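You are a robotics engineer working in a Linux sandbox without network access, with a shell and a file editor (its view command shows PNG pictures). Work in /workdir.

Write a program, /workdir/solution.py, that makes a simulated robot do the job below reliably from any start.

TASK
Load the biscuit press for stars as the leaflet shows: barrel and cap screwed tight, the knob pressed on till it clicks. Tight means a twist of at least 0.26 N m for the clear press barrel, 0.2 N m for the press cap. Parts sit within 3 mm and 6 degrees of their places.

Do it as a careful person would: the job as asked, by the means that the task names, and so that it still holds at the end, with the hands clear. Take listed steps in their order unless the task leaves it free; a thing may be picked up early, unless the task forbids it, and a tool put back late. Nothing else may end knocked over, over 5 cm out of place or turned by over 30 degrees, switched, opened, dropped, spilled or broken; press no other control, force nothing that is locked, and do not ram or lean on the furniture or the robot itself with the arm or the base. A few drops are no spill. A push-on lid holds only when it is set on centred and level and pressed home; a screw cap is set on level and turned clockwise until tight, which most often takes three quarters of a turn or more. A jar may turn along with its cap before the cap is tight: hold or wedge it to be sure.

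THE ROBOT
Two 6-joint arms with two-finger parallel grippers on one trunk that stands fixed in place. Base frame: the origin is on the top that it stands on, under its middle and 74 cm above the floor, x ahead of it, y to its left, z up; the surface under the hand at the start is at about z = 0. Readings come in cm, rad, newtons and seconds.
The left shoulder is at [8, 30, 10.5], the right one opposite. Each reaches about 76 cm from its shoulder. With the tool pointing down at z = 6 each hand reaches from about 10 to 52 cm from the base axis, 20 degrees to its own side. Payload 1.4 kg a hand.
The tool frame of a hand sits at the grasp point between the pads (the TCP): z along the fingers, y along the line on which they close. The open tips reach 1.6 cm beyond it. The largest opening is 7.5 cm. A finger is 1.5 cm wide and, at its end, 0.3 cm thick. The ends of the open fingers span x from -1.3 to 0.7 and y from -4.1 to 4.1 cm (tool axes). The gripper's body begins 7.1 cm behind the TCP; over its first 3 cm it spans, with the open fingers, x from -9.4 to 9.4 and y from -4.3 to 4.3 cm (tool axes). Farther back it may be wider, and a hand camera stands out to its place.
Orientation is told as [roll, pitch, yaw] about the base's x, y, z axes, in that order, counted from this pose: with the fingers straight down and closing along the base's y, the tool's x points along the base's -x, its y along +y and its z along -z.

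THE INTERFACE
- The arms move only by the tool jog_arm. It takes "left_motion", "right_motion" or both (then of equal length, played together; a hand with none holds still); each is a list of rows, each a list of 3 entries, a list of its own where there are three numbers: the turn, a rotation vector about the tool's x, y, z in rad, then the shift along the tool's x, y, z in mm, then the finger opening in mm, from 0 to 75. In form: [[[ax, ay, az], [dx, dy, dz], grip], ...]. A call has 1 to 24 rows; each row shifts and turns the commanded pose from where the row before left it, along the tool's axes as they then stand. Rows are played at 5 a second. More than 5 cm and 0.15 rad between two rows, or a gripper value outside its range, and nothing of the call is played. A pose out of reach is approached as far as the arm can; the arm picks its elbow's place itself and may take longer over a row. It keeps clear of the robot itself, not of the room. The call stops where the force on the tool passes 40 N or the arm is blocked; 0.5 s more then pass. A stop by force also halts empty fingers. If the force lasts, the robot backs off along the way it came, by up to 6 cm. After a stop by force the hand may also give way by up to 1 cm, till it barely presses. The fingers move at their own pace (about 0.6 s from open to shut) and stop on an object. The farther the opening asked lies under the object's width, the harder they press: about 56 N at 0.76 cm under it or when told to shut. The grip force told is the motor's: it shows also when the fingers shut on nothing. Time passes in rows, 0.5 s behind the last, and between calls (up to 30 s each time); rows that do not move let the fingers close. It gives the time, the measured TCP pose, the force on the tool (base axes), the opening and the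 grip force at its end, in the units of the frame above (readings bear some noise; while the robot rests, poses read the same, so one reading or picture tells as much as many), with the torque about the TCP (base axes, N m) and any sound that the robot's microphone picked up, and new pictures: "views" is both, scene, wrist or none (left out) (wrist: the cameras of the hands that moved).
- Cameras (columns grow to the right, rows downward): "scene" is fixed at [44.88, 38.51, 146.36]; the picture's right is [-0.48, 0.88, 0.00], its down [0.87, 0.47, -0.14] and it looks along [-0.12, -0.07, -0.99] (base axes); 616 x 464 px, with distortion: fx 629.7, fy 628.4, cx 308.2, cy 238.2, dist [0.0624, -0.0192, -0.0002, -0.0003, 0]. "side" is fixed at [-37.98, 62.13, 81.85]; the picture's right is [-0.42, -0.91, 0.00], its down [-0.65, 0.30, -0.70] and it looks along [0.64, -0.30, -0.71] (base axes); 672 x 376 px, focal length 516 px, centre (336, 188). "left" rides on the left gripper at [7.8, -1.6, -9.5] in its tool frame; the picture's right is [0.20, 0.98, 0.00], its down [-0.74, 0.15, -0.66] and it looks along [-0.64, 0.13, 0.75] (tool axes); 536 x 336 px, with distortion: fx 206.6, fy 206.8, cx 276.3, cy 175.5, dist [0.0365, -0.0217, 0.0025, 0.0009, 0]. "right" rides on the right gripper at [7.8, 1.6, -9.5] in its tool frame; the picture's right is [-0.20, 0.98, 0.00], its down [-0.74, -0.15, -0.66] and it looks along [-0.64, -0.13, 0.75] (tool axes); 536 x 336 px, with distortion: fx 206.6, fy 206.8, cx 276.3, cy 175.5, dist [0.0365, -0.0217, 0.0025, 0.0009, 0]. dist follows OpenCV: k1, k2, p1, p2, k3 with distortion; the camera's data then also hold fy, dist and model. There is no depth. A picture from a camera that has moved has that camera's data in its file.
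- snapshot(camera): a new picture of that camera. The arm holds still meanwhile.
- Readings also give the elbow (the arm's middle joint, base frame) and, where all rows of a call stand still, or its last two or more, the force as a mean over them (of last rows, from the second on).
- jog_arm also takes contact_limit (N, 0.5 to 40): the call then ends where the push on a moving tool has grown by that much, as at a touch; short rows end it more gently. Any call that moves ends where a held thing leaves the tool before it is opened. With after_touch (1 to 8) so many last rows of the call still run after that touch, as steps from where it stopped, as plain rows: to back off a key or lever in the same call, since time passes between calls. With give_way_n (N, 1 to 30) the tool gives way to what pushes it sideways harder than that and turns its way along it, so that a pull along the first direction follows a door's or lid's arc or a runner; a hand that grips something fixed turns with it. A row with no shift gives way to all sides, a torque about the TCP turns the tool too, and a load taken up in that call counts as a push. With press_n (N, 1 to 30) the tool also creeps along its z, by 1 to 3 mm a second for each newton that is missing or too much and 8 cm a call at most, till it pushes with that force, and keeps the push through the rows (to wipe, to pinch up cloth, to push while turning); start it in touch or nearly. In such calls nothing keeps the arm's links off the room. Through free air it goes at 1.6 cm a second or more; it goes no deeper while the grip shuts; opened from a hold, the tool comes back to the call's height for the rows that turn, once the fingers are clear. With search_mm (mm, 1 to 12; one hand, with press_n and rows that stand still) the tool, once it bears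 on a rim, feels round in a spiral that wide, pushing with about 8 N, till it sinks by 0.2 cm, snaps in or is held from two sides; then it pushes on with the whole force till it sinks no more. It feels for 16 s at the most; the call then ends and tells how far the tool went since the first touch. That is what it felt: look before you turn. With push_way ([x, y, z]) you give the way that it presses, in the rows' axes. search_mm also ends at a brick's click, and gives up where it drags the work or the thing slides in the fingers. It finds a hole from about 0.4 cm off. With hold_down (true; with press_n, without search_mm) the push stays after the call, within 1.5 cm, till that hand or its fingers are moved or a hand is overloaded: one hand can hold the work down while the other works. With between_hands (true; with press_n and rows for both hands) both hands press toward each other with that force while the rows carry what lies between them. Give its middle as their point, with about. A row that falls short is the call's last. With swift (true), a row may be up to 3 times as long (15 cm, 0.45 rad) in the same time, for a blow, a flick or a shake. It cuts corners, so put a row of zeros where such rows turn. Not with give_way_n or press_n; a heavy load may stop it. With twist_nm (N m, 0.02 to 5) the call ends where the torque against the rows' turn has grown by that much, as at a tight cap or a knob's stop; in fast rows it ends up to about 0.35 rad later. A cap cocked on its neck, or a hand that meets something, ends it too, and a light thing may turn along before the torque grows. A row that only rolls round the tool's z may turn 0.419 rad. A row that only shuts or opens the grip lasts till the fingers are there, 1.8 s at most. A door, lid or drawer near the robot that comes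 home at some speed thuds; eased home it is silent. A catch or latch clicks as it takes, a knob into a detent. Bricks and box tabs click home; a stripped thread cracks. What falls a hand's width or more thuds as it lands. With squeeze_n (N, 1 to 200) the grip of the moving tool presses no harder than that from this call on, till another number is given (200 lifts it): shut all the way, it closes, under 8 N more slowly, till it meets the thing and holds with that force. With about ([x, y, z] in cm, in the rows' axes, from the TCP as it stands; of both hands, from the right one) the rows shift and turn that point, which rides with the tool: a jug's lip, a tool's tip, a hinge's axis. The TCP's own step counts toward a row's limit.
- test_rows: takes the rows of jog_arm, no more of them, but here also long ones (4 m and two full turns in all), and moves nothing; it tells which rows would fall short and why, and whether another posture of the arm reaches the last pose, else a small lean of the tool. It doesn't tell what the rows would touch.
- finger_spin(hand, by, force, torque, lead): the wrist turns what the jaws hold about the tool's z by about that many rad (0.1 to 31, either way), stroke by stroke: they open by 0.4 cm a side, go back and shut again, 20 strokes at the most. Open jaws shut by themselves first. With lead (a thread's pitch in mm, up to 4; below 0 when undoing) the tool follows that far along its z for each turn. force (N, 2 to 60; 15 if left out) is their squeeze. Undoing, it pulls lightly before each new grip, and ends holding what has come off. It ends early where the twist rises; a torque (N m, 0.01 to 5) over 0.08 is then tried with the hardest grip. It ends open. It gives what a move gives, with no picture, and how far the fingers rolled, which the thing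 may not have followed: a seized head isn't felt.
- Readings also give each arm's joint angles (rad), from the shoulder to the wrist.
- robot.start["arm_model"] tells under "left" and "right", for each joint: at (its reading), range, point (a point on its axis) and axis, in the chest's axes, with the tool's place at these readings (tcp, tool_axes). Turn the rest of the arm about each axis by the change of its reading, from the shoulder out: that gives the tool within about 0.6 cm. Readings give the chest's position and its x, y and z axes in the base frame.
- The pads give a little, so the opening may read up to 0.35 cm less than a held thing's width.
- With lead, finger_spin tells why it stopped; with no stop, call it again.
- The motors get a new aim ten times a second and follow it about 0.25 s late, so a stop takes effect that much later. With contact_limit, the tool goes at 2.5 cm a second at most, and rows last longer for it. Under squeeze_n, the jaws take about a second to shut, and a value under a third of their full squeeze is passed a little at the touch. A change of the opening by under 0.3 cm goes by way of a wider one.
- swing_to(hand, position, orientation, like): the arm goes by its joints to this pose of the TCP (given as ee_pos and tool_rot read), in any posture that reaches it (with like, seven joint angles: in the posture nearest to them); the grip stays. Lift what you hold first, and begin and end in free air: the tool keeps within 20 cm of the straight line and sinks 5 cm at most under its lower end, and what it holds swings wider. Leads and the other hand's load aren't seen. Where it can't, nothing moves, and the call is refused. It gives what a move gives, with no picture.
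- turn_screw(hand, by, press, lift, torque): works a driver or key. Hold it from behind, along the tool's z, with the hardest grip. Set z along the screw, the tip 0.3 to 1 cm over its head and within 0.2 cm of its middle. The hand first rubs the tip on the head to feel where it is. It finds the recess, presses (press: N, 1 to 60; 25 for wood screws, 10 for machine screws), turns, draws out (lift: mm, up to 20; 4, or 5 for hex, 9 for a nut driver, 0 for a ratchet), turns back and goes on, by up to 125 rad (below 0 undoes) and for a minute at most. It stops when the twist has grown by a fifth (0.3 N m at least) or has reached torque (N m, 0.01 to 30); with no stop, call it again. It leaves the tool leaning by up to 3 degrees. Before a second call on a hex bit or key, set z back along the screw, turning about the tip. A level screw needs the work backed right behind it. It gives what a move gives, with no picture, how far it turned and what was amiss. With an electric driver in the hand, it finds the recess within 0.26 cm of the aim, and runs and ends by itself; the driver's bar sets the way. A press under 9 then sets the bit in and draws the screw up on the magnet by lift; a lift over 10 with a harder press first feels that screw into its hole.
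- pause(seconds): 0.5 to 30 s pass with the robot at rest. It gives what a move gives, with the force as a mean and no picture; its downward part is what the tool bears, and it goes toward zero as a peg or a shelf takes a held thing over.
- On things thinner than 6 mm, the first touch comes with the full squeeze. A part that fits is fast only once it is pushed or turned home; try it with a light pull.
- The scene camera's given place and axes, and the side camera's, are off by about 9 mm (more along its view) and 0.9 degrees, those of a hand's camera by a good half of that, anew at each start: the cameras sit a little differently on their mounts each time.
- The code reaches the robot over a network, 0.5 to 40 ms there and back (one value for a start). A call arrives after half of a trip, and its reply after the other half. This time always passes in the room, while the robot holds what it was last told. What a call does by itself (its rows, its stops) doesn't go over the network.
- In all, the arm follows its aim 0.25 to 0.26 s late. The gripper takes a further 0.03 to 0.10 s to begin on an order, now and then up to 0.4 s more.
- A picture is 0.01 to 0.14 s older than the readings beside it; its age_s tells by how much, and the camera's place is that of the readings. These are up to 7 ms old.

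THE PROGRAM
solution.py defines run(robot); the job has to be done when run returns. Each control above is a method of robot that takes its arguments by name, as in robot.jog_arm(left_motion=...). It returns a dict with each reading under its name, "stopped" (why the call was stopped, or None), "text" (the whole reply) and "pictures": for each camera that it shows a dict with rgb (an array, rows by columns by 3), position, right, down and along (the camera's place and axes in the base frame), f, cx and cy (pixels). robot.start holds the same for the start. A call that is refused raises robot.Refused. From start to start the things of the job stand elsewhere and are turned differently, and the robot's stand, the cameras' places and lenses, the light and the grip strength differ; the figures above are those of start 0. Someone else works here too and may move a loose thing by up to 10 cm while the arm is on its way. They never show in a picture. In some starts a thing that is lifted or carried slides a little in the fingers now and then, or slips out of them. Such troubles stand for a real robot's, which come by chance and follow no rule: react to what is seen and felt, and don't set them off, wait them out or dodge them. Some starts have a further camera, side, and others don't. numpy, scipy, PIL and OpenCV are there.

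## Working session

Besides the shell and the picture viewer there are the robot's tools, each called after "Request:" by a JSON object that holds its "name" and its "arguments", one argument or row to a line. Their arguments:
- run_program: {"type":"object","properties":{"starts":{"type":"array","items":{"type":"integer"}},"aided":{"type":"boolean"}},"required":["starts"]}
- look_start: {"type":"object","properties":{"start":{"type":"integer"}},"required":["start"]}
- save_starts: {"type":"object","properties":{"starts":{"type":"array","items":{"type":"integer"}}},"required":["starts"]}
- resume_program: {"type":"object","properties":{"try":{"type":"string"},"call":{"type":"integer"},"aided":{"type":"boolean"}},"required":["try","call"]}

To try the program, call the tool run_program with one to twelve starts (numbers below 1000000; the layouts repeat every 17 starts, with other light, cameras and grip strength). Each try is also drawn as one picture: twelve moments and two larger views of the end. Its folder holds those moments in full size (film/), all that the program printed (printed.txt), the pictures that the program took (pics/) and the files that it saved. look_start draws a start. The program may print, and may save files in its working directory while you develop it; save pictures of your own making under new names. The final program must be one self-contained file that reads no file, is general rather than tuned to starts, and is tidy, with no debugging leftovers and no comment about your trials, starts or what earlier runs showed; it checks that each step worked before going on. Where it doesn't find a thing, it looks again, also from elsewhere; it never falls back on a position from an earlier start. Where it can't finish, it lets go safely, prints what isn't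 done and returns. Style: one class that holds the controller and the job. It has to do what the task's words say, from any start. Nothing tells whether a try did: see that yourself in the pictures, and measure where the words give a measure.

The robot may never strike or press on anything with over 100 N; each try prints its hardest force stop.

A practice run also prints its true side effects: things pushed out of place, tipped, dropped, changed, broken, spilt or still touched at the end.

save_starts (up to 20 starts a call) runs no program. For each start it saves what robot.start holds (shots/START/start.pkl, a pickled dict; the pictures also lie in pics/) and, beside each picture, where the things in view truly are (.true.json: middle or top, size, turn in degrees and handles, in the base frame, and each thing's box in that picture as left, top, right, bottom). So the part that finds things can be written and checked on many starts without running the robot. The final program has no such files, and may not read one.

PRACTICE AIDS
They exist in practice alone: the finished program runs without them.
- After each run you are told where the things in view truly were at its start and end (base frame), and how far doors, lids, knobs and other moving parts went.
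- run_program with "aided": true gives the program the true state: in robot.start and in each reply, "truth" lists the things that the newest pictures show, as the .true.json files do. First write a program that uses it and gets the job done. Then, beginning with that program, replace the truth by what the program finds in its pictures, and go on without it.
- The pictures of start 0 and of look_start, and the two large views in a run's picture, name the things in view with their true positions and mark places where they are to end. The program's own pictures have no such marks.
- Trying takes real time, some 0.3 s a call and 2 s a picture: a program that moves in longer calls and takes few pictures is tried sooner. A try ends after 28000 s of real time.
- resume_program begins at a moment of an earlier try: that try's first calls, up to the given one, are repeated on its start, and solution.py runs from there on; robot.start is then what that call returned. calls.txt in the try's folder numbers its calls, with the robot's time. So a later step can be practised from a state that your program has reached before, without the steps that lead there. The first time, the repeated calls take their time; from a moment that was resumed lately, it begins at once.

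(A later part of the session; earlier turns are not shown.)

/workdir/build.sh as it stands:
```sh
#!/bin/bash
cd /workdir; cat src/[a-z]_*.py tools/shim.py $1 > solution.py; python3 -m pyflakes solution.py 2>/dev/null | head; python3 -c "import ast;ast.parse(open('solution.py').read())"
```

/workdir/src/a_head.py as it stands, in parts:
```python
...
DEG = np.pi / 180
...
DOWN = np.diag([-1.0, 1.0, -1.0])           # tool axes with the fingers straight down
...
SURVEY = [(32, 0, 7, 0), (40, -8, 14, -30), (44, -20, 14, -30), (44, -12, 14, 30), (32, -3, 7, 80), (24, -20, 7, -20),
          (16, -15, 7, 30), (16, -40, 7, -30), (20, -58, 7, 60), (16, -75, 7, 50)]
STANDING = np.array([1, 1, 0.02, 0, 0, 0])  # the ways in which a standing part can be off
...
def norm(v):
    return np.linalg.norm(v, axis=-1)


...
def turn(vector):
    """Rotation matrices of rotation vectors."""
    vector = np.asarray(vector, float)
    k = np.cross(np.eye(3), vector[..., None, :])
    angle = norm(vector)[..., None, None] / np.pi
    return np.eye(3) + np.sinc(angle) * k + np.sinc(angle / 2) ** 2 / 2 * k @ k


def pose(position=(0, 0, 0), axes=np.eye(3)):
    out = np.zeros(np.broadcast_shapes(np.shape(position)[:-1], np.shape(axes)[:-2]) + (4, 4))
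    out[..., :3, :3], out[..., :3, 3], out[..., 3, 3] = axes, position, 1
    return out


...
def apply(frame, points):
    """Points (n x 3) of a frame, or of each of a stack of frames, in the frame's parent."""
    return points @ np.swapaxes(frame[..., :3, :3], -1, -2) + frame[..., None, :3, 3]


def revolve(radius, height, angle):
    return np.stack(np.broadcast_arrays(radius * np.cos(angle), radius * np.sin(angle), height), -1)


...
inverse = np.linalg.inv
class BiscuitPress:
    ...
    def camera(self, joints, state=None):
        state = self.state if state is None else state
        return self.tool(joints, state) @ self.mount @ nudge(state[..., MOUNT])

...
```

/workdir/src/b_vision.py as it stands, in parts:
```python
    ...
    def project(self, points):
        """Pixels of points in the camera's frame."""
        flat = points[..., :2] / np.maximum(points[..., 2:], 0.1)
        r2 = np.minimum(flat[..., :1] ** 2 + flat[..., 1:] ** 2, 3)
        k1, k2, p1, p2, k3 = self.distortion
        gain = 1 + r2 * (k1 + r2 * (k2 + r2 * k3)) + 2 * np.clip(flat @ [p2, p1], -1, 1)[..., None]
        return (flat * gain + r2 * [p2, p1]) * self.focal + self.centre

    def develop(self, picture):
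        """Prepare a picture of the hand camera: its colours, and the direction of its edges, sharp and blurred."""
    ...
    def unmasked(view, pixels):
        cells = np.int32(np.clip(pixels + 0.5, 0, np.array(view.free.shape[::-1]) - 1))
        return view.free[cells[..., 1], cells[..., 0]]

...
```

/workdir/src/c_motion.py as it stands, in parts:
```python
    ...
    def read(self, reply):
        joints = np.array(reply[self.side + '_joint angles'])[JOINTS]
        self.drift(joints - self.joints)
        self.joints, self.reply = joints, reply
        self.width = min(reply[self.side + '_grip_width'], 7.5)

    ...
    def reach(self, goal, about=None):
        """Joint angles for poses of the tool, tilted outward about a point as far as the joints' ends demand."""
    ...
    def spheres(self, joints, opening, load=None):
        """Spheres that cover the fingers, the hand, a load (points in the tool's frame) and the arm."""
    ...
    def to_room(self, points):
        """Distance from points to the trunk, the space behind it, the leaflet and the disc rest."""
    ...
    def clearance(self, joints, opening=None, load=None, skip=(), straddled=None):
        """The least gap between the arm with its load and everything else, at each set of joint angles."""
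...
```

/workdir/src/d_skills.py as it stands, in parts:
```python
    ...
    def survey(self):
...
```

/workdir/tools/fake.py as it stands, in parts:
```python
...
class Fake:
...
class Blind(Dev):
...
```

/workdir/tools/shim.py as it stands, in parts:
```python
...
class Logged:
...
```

```bash
cd /workdir; cat $(ls -dt runs/*|head -1)/dev.txt | cut -c1-200 | paste - - | head -60
```

```text
[3] lifted F=[-1 -0 -4] w=5.83 | cap [33.4 20.5 15.5] t2 y-103 d[-0.05 0.12 0.07] t1.4 ev0.33/0.7 | foot [33.0 20.7 3.5] t2 y-164 d[0.03 -0.01 -0.03] t1.5 ev0.69/0.6 | barr [33.2 20.6 9.7] t2 y101 d[0	[4] there F=[-2 -1 -4] w=5.83 | cap [25.2 22.1 32.7] t23 y-12 d[-0.19 0.22 0.09] t23.8 ev0.85/0.7 | foot [28.5 18.7 21.7] t23 y-77 d[-0.14 0.09 -0.00] t23.6 ev0.66/0.6 | barr [26.8 20.5 27.5] t23 y-16
[9] holding F=[0 -2 -1] w=5.82	    [-77.0, -168.0, -12.0] -0.03
    [-77.0, -168.0, -13.0] 0.14	[13] twist 0.17 F=[-0 -2 -3] w=5.83 | foot [28.5 18.7 21.7] t23 y-77 d[-0.15 0.20 -0.01] t23.6 ev0.66/0.6 | barr [26.8 20.5 27.5] t23 y-168 d[-0.22 0.24 0.01] t23.9 ev0.58/0.4 | cap [25.2 22.2 32.7] t
    [-78.0, -168.0, -14.0] 0.21	[15] twist 0.23 F=[0 0 -3] w=5.83 | foot [28.5 18.7 21.7] t23 y-78 d[-0.11 0.14 -0.10] t23.5 ev0.66/0.6 | barr [26.8 20.5 27.4] t23 y-168 d[-0.14 0.19 0.03] t23.8 ev0.58/0.4 | cap [25.3 22.2 32.7] t23
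    [-78.0, -168.0, -16.0] 0.17	[17] twist 0.20 F=[0 -1 -2] w=5.83 | foot [28.5 18.7 21.7] t23 y-78 d[-0.12 0.10 -0.07] t23.6 ev0.66/0.6 | barr [26.8 20.5 27.4] t23 y-168 d[-0.15 0.16 0.06] t23.9 ev0.58/0.4 | cap [25.3 22.2 32.7] t2
    [-78.0, -168.0, -17.0] 0.21	[19] twist 0.23 F=[-0 -1 -2] w=5.83 | foot [28.5 18.7 21.7] t23 y-78 d[-0.10 0.14 -0.06] t23.6 ev0.66/0.6 | barr [26.8 20.5 27.4] t23 y-168 d[-0.13 0.19 0.06] t23.9 ev0.58/0.4 | cap [25.3 22.2 32.7] t
    [-78.0, -168.0, -18.0] 0.21	[21] twist 0.23 F=[1 1 -1] w=5.83 | foot [28.5 18.7 21.7] t23 y-78 d[-0.12 0.08 -0.07] t23.5 ev0.66/0.6 | barr [26.8 20.5 27.4] t23 y-168 d[-0.16 0.13 0.06] t23.8 ev0.58/0.4 | cap [25.3 22.2 32.7] t23
    [-78.0, -168.0, -20.0] 0.24	[23] twist 0.27 F=[1 -0 -2] w=5.83 | foot [28.5 18.7 21.7] t23 y-78 d[-0.14 0.00 -0.04] t23.6 ev0.66/0.6 | barr [26.8 20.5 27.5] t23 y-168 d[-0.17 0.06 -0.02] t23.9 ev0.58/0.4 | cap [25.3 22.2 32.7] t
    [-78.0, -168.0, -22.0] 0.29	[25] twist 0.32 F=[-0 0 -2] w=5.83 | foot [28.5 18.7 21.7] t23 y-78 d[-0.14 0.09 -0.06] t23.5 ev0.66/0.6 | barr [26.8 20.5 27.5] t23 y-168 d[-0.17 0.14 -0.03] t23.8 ev0.58/0.4 | cap [25.3 22.2 32.7] t
    [-78.0, -168.0, -24.0] 0.24	[27] twist 0.27 F=[1 2 -1] w=5.83 | foot [28.6 18.7 21.7] t23 y-78 d[-0.17 0.01 -0.00] t23.7 ev0.66/0.6 | barr [26.9 20.5 27.5] t23 y-168 d[-0.22 0.07 0.01] t24.0 ev0.58/0.4 | cap [25.3 22.2 32.7] t23
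    [-78.0, -169.0, -25.0] 0.35	[29] twist 0.37 F=[0 0 -2] w=5.83 | foot [28.6 18.7 21.7] t23 y-78 d[-0.09 0.05 0.02] t23.6 ev0.66/0.6 | barr [26.9 20.5 27.5] t23 y-169 d[-0.13 0.11 0.04] t23.9 ev0.58/0.4 | cap [25.4 22.1 32.7] t23 
    [-78.0, -169.0, -27.0] 0.32	[31] twist 0.35 F=[1 -1 -1] w=5.83 | foot [28.7 18.7 21.7] t23 y-78 d[-0.13 0.06 0.03] t23.7 ev0.66/0.6 | barr [26.9 20.5 27.5] t23 y-169 d[-0.09 0.12 0.04] t24.0 ev0.58/0.4 | cap [25.4 22.1 32.8] t23
    [-78.0, -169.0, -29.0] 0.37	[33] twist 0.40 F=[0 -0 -3] w=5.83 | foot [28.7 18.7 21.8] t23 y-78 d[-0.12 -0.02 -0.04] t23.9 ev0.66/0.6 | barr [27.0 20.5 27.5] t23 y-169 d[-0.18 0.05 0.07] t24.2 ev0.58/0.4 | cap [25.4 22.1 32.8] t
    [-78.0, -169.0, -31.0] 0.31	[35] twist 0.34 F=[0 -1 -2] w=5.83 | foot [28.7 18.7 21.8] t24 y-78 d[-0.07 0.01 0.01] t24.0 ev0.66/0.6 | barr [27.0 20.5 27.6] t24 y-169 d[-0.15 0.08 0.01] t24.3 ev0.58/0.4 | cap [25.4 22.1 32.8] t24
    [-78.0, -169.0, -33.0] 0.28	[37] twist 0.31 F=[-1 -1 -3] w=5.83 | foot [28.8 18.6 21.8] t24 y-78 d[-0.19 0.05 -0.03] t23.9 ev0.66/0.6 | barr [27.0 20.5 27.5] t24 y-169 d[-0.16 0.02 0.07] t24.2 ev0.58/0.4 | cap [25.5 22.1 32.8] t
    [-79.0, -170.0, -35.0] 0.31	[39] twist 0.34 F=[-1 -2 -2] w=5.83 | foot [28.9 18.5 21.7] t24 y-79 d[-0.09 0.04 0.01] t24.0 ev0.66/0.6 | barr [27.2 20.4 27.5] t24 y-170 d[-0.13 0.04 0.02] t24.3 ev0.58/0.4 | cap [25.7 22.0 32.7] t2
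    [-79.0, -171.0, -36.0] 0.41	[41] twist 0.44 F=[0 -1 -4] w=5.83 | foot [29.0 18.5 21.7] t24 y-79 d[-0.18 0.06 0.02] t24.1 ev0.66/0.6 | barr [27.3 20.4 27.5] t24 y-171 d[-0.22 0.07 0.02] t24.3 ev0.58/0.4 | cap [25.7 22.0 32.7] t24
    [-79.0, -172.0, -37.0] 0.5	[43] twist 0.53 F=[0 -2 -5] w=5.83 | foot [29.0 18.5 21.8] t24 y-79 d[-0.12 0.01 -0.04] t24.2 ev0.66/0.6 | barr [27.3 20.3 27.5] t24 y-172 d[-0.18 0.13 0.06] t24.5 ev0.58/0.4 | cap [25.7 22.0 32.8] t2
    [-79.0, -173.0, -38.0] 0.58	[45] twist 0.60 F=[0 -2 -5] w=5.83 | foot [29.1 18.5 21.8] t24 y-79 d[-0.15 -0.01 -0.02] t24.2 ev0.66/0.6 | barr [27.4 20.3 27.6] t24 y-173 d[-0.21 0.10 -0.02] t24.5 ev0.58/0.4 | cap [25.8 22.0 32.8] 
    [-80.0, -174.0, -40.0] 0.67	[47] twist 0.70 F=[-0 -3 -3] w=5.83 | foot [29.2 18.5 21.9] t24 y-80 d[-0.10 -0.07 0.01] t24.5 ev0.66/0.6 | barr [27.5 20.3 27.6] t24 y-174 d[-0.20 0.05 0.09] t24.8 ev0.58/0.4 | cap [25.9 22.0 32.8] t
    [-80.0, -175.0, -41.0] 0.73	[49] twist 0.76 F=[2 -1 -3] w=5.83 | foot [29.3 18.4 21.9] t24 y-80 d[-0.20 0.03 0.02] t24.6 ev0.66/0.6 | barr [27.5 20.3 27.7] t24 y-175 d[-0.20 0.05 0.00] t24.8 ev0.58/0.4 | cap [25.9 22.0 32.9] t24
    [-81.0, -177.0, -43.0] 0.92	[51] twist 0.95 F=[1 -4 -3] w=5.83 | foot [29.4 18.4 22.0] t24 y-81 d[-0.09 -0.03 0.01] t24.7 ev0.66/0.6 | barr [27.7 20.3 27.7] t24 y-177 d[-0.20 0.01 0.09] t25.0 ev0.58/0.4 | cap [26.1 22.0 32.9] t2
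    [-81.0, -178.0, -44.0] 0.78	[53] twist 0.81 F=[1 -3 -2] w=5.83 | foot [29.5 18.4 22.0] t24 y-81 d[-0.12 -0.06 0.06] t24.9 ev0.66/0.6 | barr [27.7 20.3 27.8] t24 y-178 d[-0.14 -0.01 0.03] t25.2 ev0.58/0.4 | cap [26.1 22.0 33.0] t
    [-81.0, -179.0, -45.0] 1.04	[55] twist 1.06 F=[1 -3 -2] w=5.83 | foot [29.6 18.3 22.0] t24 y-81 d[-0.11 -0.03 0.11] t25.1 ev0.66/0.6 | barr [27.8 20.2 27.8] t24 y-179 d[-0.14 0.04 0.07] t25.4 ev0.58/0.4 | cap [26.2 21.9 33.0] t2
    [-81.0, 180.0, -46.0] 0.93	[57] twist 0.96 F=[-0 -1 -2] w=5.83 | foot [29.6 18.3 22.1] t24 y-81 d[-0.03 0.01 0.04] t25.1 ev0.66/0.6 | barr [27.9 20.2 27.8] t24 y180 d[-0.17 0.06 0.10] t25.3 ev0.58/0.4 | cap [26.3 21.9 33.0] t24
    [-82.0, 178.0, -48.0] 1.02	[59] twist 1.04 F=[2 -0 -1] w=5.83 | foot [29.7 18.3 22.1] t24 y-82 d[-0.03 -0.10 0.07] t25.3 ev0.66/0.6 | barr [28.0 20.2 27.9] t24 y178 d[-0.18 -0.02 0.02] t25.6 ev0.58/0.4 | cap [26.3 21.9 33.0] t2
    [-82.0, 177.0, -49.0] 1.2	[61] twist 1.23 F=[0 -4 -2] w=5.83 | foot [29.8 18.3 22.2] t25 y-82 d[-0.04 -0.16 0.08] t25.5 ev0.66/0.6 | barr [28.0 20.2 27.9] t25 y177 d[-0.10 -0.07 0.12] t25.8 ev0.58/0.4 | cap [26.4 21.9 33.1] t2
[64] twisted F=[0 -4 -2] w=5.83 | cap [26.6 22.2 33.0] t24 y-57 d[-0.27 -0.09 0.41] t25.6 ev0.79/0.7 | foot [30.3 19.0 22.1] t24 y-89 d[-0.31 -0.59 0.36] t25.4 ev0.68/0.6 | barr [28.3 20.7 27.8] t24 y	[68] put F=[-0 1 2] w=5.83
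```

```bash
cd /workdir; python3 tools/see.py runs/018_start2 0.62 4 0-13 0,0,536,336 raw; cat tools/cover.py; cat tools/mont.py; ls runs
```

```text
# choose survey poses by coverage
import sys,pickle; exec(''.join(open(f'/workdir/src/{f}.py').read() for f in ('a_head','b_vision','c_motion')))
st=pickle.load(open('/workdir/shots/1/start.pkl','rb')); B=BiscuitPress(Record(start=st)); v=B.develop(st['pictures']['left'])
G=np.array([(x,y,0.) for x in np.arange(-12,73,2.) for y in np.arange(-4,42,2.)]); r=norm(G-B.base); G=G[(r>11)&(r<69)&(norm(G)>8)&((G[:,0]>0)|(G[:,1]>6))]
C=[(r,az,z,t,ro) for r in range(16,50,4) for az in range(-130,61,10) for z,t in((16,7),(16,14),(19,14),(22,20)) for ro in(-90,-60,-30,0,30,60,90)]
def mk(c):
    r,az,z,t,ro=np.array(c,float).T; return pose(B.base+revolve(r,z,az*DEG),turn(Z*az[:,None]*DEG)@turn(-Y*t[:,None]*DEG)@DOWN@turn(Z*ro[:,None]*DEG))
T=mk(C); q,room=B.solve(T); cen,rad=B.spheres(q,7.5)
ok=(room>0.05)&(B.clearance(q)>2.5)&((cen[...,1]-rad+0.6*np.minimum(cen[...,2],26)>14).all(1))&((cen[...,2]-rad).min(1)>13.5)
C=[c for c,k in zip(C,ok) if k]; q=q[ok]; print(len(C),len(G))
back=inverse(B.camera(q))
def vis(P):
    X=apply(back,P); return B.unmasked(v,B.project(X))&(X[...,2]>3),norm(X)
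lo,d=vis(G); Q=np.mean([vis(G+o)[0] for o in([2,0,1],[-2,0,1],[0,2,1],[0,-2,1])],0)*lo*np.clip((52-d)/22,0,1); Hh=vis(G+[0,0,10])[0]*Q
def val(a,b): return (1-np.exp(-a/1.0)).mean(-1)+0.7*(1-np.exp(-b/1.0)).mean(-1)
for n in (9,11):
    S=[]
    for k in range(n): S.append(int(val(Q[S].sum(0)+Q,Hh[S].sum(0)+Hh).argmax()))
    for it in range(4):
        for k in range(n): R=S[:k]+S[k+1:]; S[k]=int(val(Q[R].sum(0)+Q,Hh[R].sum(0)+Hh).argmax())
    print(sorted([C[i] for i in S],key=lambda c:-c[1])); a=Q[S].sum(0); b=Hh[S].sum(0); print(np.percentile(a,[0,2,10,50]).round(1),np.percentile(b,[0,2,10,50]).round(1))
for y in np.arange(40,-5,-2): print(''.join((lambda k:f'{min(9,int(a[k][0]))}' if k.any() else ' ')((G[:,0]==x)&(G[:,1]==y)) for x in np.arange(-12,73,2)),'   ',''.join((lambda k:f'{min(9,int(b[k][0]))}' if k.any() else ' ')((G[:,0]==x)&(G[:,1]==y)) for x in np.arange(-12,73,2)))
import sys, cv2, numpy as np
def mont(ims, cols, out, labels=None):
    h=max(i.shape[0] for i in ims); w=max(i.shape[1] for i in ims)
    rows=(len(ims)+cols-1)//cols
    M=np.zeros((rows*h,cols*w,3),np.uint8)
    for k,i in enumerate(ims):
        r,c=divmod(k,cols); M[r*h:r*h+i.shape[0],c*w:c*w+i.shape[1]]=i
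        if labels: cv2.putText(M,str(labels[k]),(c*w+4,r*h+16),cv2.FONT_HERSHEY_SIMPLEX,0.5,(255,0,255),1,cv2.LINE_AA)
    cv2.imwrite(out,M)
if __name__=='__main__':
    out=sys.argv[1]; cols=int(sys.argv[2]); sc=float(sys.argv[3])
    ims=[cv2.resize(cv2.imread(f),None,fx=sc,fy=sc,interpolation=cv2.INTER_CUBIC if sc>1 else cv2.INTER_AREA) for f in sys.argv[4:]]
    mont(ims,cols,out,[f[-28:] for f in sys.argv[4:]])
002_start5
004_start1
005_start6
006_start0
006_start11
006_start13
006_start3
006_start5
006_start7
007_start1
007_start6
008_start1
009_start1
010_start1
011_start1
012_start1
013_start1
014_start1
015_start1
016_start1
017_start1
018_start2
019_start2
020_start2
```

View /workdir/out/m.png

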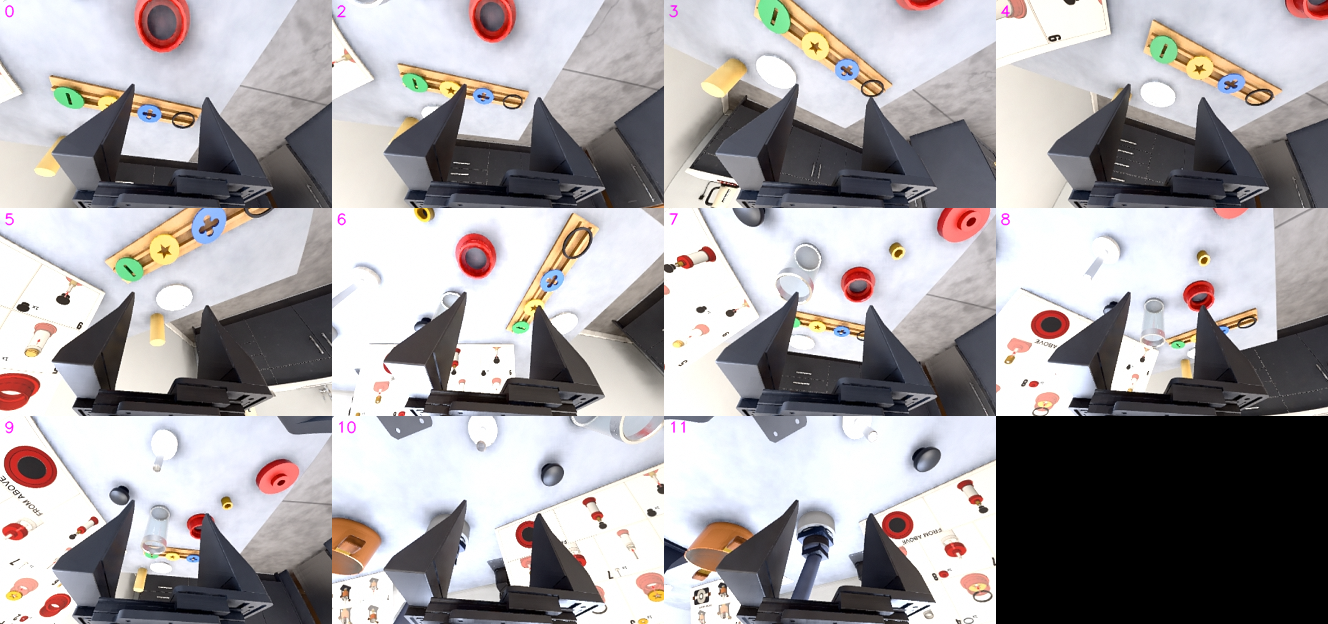

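```bash
cd /workdir; sed -i 's/(16, -75, 7, 50)\]/(16, -75, 7, 50), (16, -130, 7, 60)]/' src/a_head.py; cat > exp9.py <<'EOF'
SEED=False
def experiment(d):
    d.survey()
EOF
./build.sh exp9.py; cat > /tmp/dbg2.py <<'EOF'
import sys
sys.argv=['x']
exec(open('/workdir/tools/fake.py').read().split("if __name__")[0])
f=Fake(1); d=Blind(Logged(f)); Q=[]
for radius, bearing, tilt, roll in SURVEY:
    goal = pose(d.base + revolve(radius, 16.3, bearing * DEG), turn(Z * bearing * DEG) @ turn(-Y * tilt * DEG) @ DOWN @ turn(Z * roll * DEG))
    Q.append(d.reach(goal)[0])
for a,b in zip(Q,Q[1:]):
    p=np.linspace(a,b,20); c,r=d.spheres(p,7.5); print(b,d.clearance(p).min().round(1),(c[...,2]-r).min().round(1), (c[...,0]-r).min().round(1))
EOF
python3 /tmp/dbg2.py
```

```text
[0.08 0.45 1.11 1.34 1.56 0.47] 4.0 14.2 6.9
[0.3  0.68 0.75 1.47 1.56 0.47] 4.0 14.2 8.8
[ 0.26  0.68  0.75  1.47  1.58 -0.47] 4.0 14.2 10.4
[ 0.19  0.12  1.55  1.35  1.59 -1.26] 4.0 14.2 5.4
[ 0.29 -0.06  1.72  1.36  1.56  0.29] 4.0 14.2 2.5
[ 0.39 -0.37  1.96  1.43  1.59 -0.4 ] 3.6 14.4 -4.9
[ 0.58 -0.37  1.96  1.43  1.56  0.4 ] 2.2 14.4 -4.9
[ 1.2  -0.28  1.91  1.39  1.59 -0.86] 2.7 14.3 -4.2
[ 1.51 -0.4   1.99  1.44  1.59 -0.68] 2.6 14.3 -0.1
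[ 2.5  -0.42  2.    1.44  1.6  -0.82] -0.6 14.3 -17.0
```

```bash
cd /workdir; cat >> /tmp/dbg2.py <<'EOF'
v=d.develop(f.start['pictures']['left'])
G=np.array([(x,y,z) for x in np.arange(-12,5,2.) for y in np.arange(8,26,2.) for z in (0,5)]); G=G[(norm(G-d.base)>11)&(norm(G)>8)]
R=[]
for radius in (12,14,16,18):
  for bearing in range(-150,-99,10):
    for tilt in (0,7):
      for roll in range(-60,91,30):
        goal = pose(d.base + revolve(radius, 16.3, bearing * DEG), turn(Z * bearing * DEG) @ turn(-Y * tilt * DEG) @ DOWN @ turn(Z * roll * DEG))
        q,ok=d.reach(goal)
        if not ok: continue
        gap=d.clearance(np.linspace(Q[-2],q,20)).min()
        P=apply(inverse(d.camera(q)),G); R.append((d.unmasked(v,d.project(P)).mean().round(2),gap.round(1),radius,bearing,tilt,roll))
print(*sorted([r for r in R if r[1]>1.8])[::-1][:8],sep='\n')
EOF
python3 /tmp/dbg2.py | tail -8
```

```text
[ 0.19  0.12  1.55  1.35  1.59 -1.26] 4.0 14.2 5.4
[ 0.29 -0.06  1.72  1.36  1.56  0.29] 4.0 14.2 2.5
[ 0.39 -0.37  1.96  1.43  1.59 -0.4 ] 3.6 14.4 -4.9
[ 0.58 -0.37  1.96  1.43  1.56  0.4 ] 2.2 14.4 -4.9
[ 1.2  -0.28  1.91  1.39  1.59 -0.86] 2.7 14.3 -4.2
[ 1.51 -0.4   1.99  1.44  1.59 -0.68] 2.6 14.3 -0.1
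[ 2.5  -0.42  2.    1.44  1.6  -0.82] -0.6 14.3 -17.0
(np.float64(0.43), np.float64(1.9), 12, -150, 0, 90)
```

```bash
cd /workdir; cat >> /tmp/dbg2.py <<'EOF'
print(*sorted([tuple(map(float,r)) for r in R if r[1]>0.5])[::-1][:12],sep='\n')
goal = pose(d.base + revolve(16, 16.3, -130 * DEG), turn(Z * -130 * DEG) @ turn(-Y * 7 * DEG) @ DOWN @ turn(Z * 60 * DEG))
p=np.linspace(Q[-2],d.reach(goal)[0],10); c,r=d.spheres(p,7.5); print(d.clearance(p)); g=d.to_room(c)-r; print(g.min(1), c[np.arange(10),g.argmin(1)])
for k in(-4,-3,-2):
  P=apply(inverse(d.camera(Q[k])),G); print(d.unmasked(v,d.project(P)).mean())
EOF
python3 /tmp/dbg2.py | tail -28
```

```text
[ 2.5  -0.42  2.    1.44  1.6  -0.82] -0.6 14.3 -17.0
(np.float64(0.43), np.float64(1.9), 12, -150, 0, 90)
(0.97, 1.0, 12.0, -120.0, 7.0, 90.0)
(0.97, 1.0, 12.0, -120.0, 0.0, 90.0)
(0.96, 1.2, 12.0, -110.0, 7.0, 90.0)
(0.96, 1.2, 12.0, -110.0, 0.0, 90.0)
(0.95, 0.9, 12.0, -120.0, 7.0, -30.0)
(0.95, 0.9, 12.0, -130.0, 7.0, -60.0)
(0.95, 0.9, 12.0, -130.0, 0.0, -60.0)
(0.95, 0.7, 12.0, -120.0, 0.0, -30.0)
(0.95, 0.6, 14.0, -110.0, 7.0, 90.0)
(0.95, 0.6, 14.0, -110.0, 0.0, 90.0)
(0.95, 0.6, 12.0, -110.0, 7.0, 30.0)
(0.94, 1.5, 12.0, -100.0, 7.0, 90.0)
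[ 2.57  0.59 -0.5  -0.25  1.21  3.36  4.    4.    4.    4.  ]
[ 2.57  0.59 -0.5  -0.25  1.21  3.36  5.82  7.21  8.02  6.96] [[ 7.55  5.55 34.03]
 [ 4.85  5.58 34.02]
 [ 2.17  5.92 34.01]
 [-0.44  6.54 34.01]
 [-2.97  7.45 34.  ]
 [-5.37  8.62 33.99]
 [-7.63 10.05 33.98]
 [-1.31 11.43 22.62]
 [-7.34 12.65 21.05]
 [-8.18 14.31 19.25]]
0.0
0.8435374149659864
0.8707482993197279
```

```bash
cd /workdir; sed -i 's/, (16, -130, 7, 60)\]/]/' src/a_head.py; ./build.sh exp9.py
```

```text
(no output)
```

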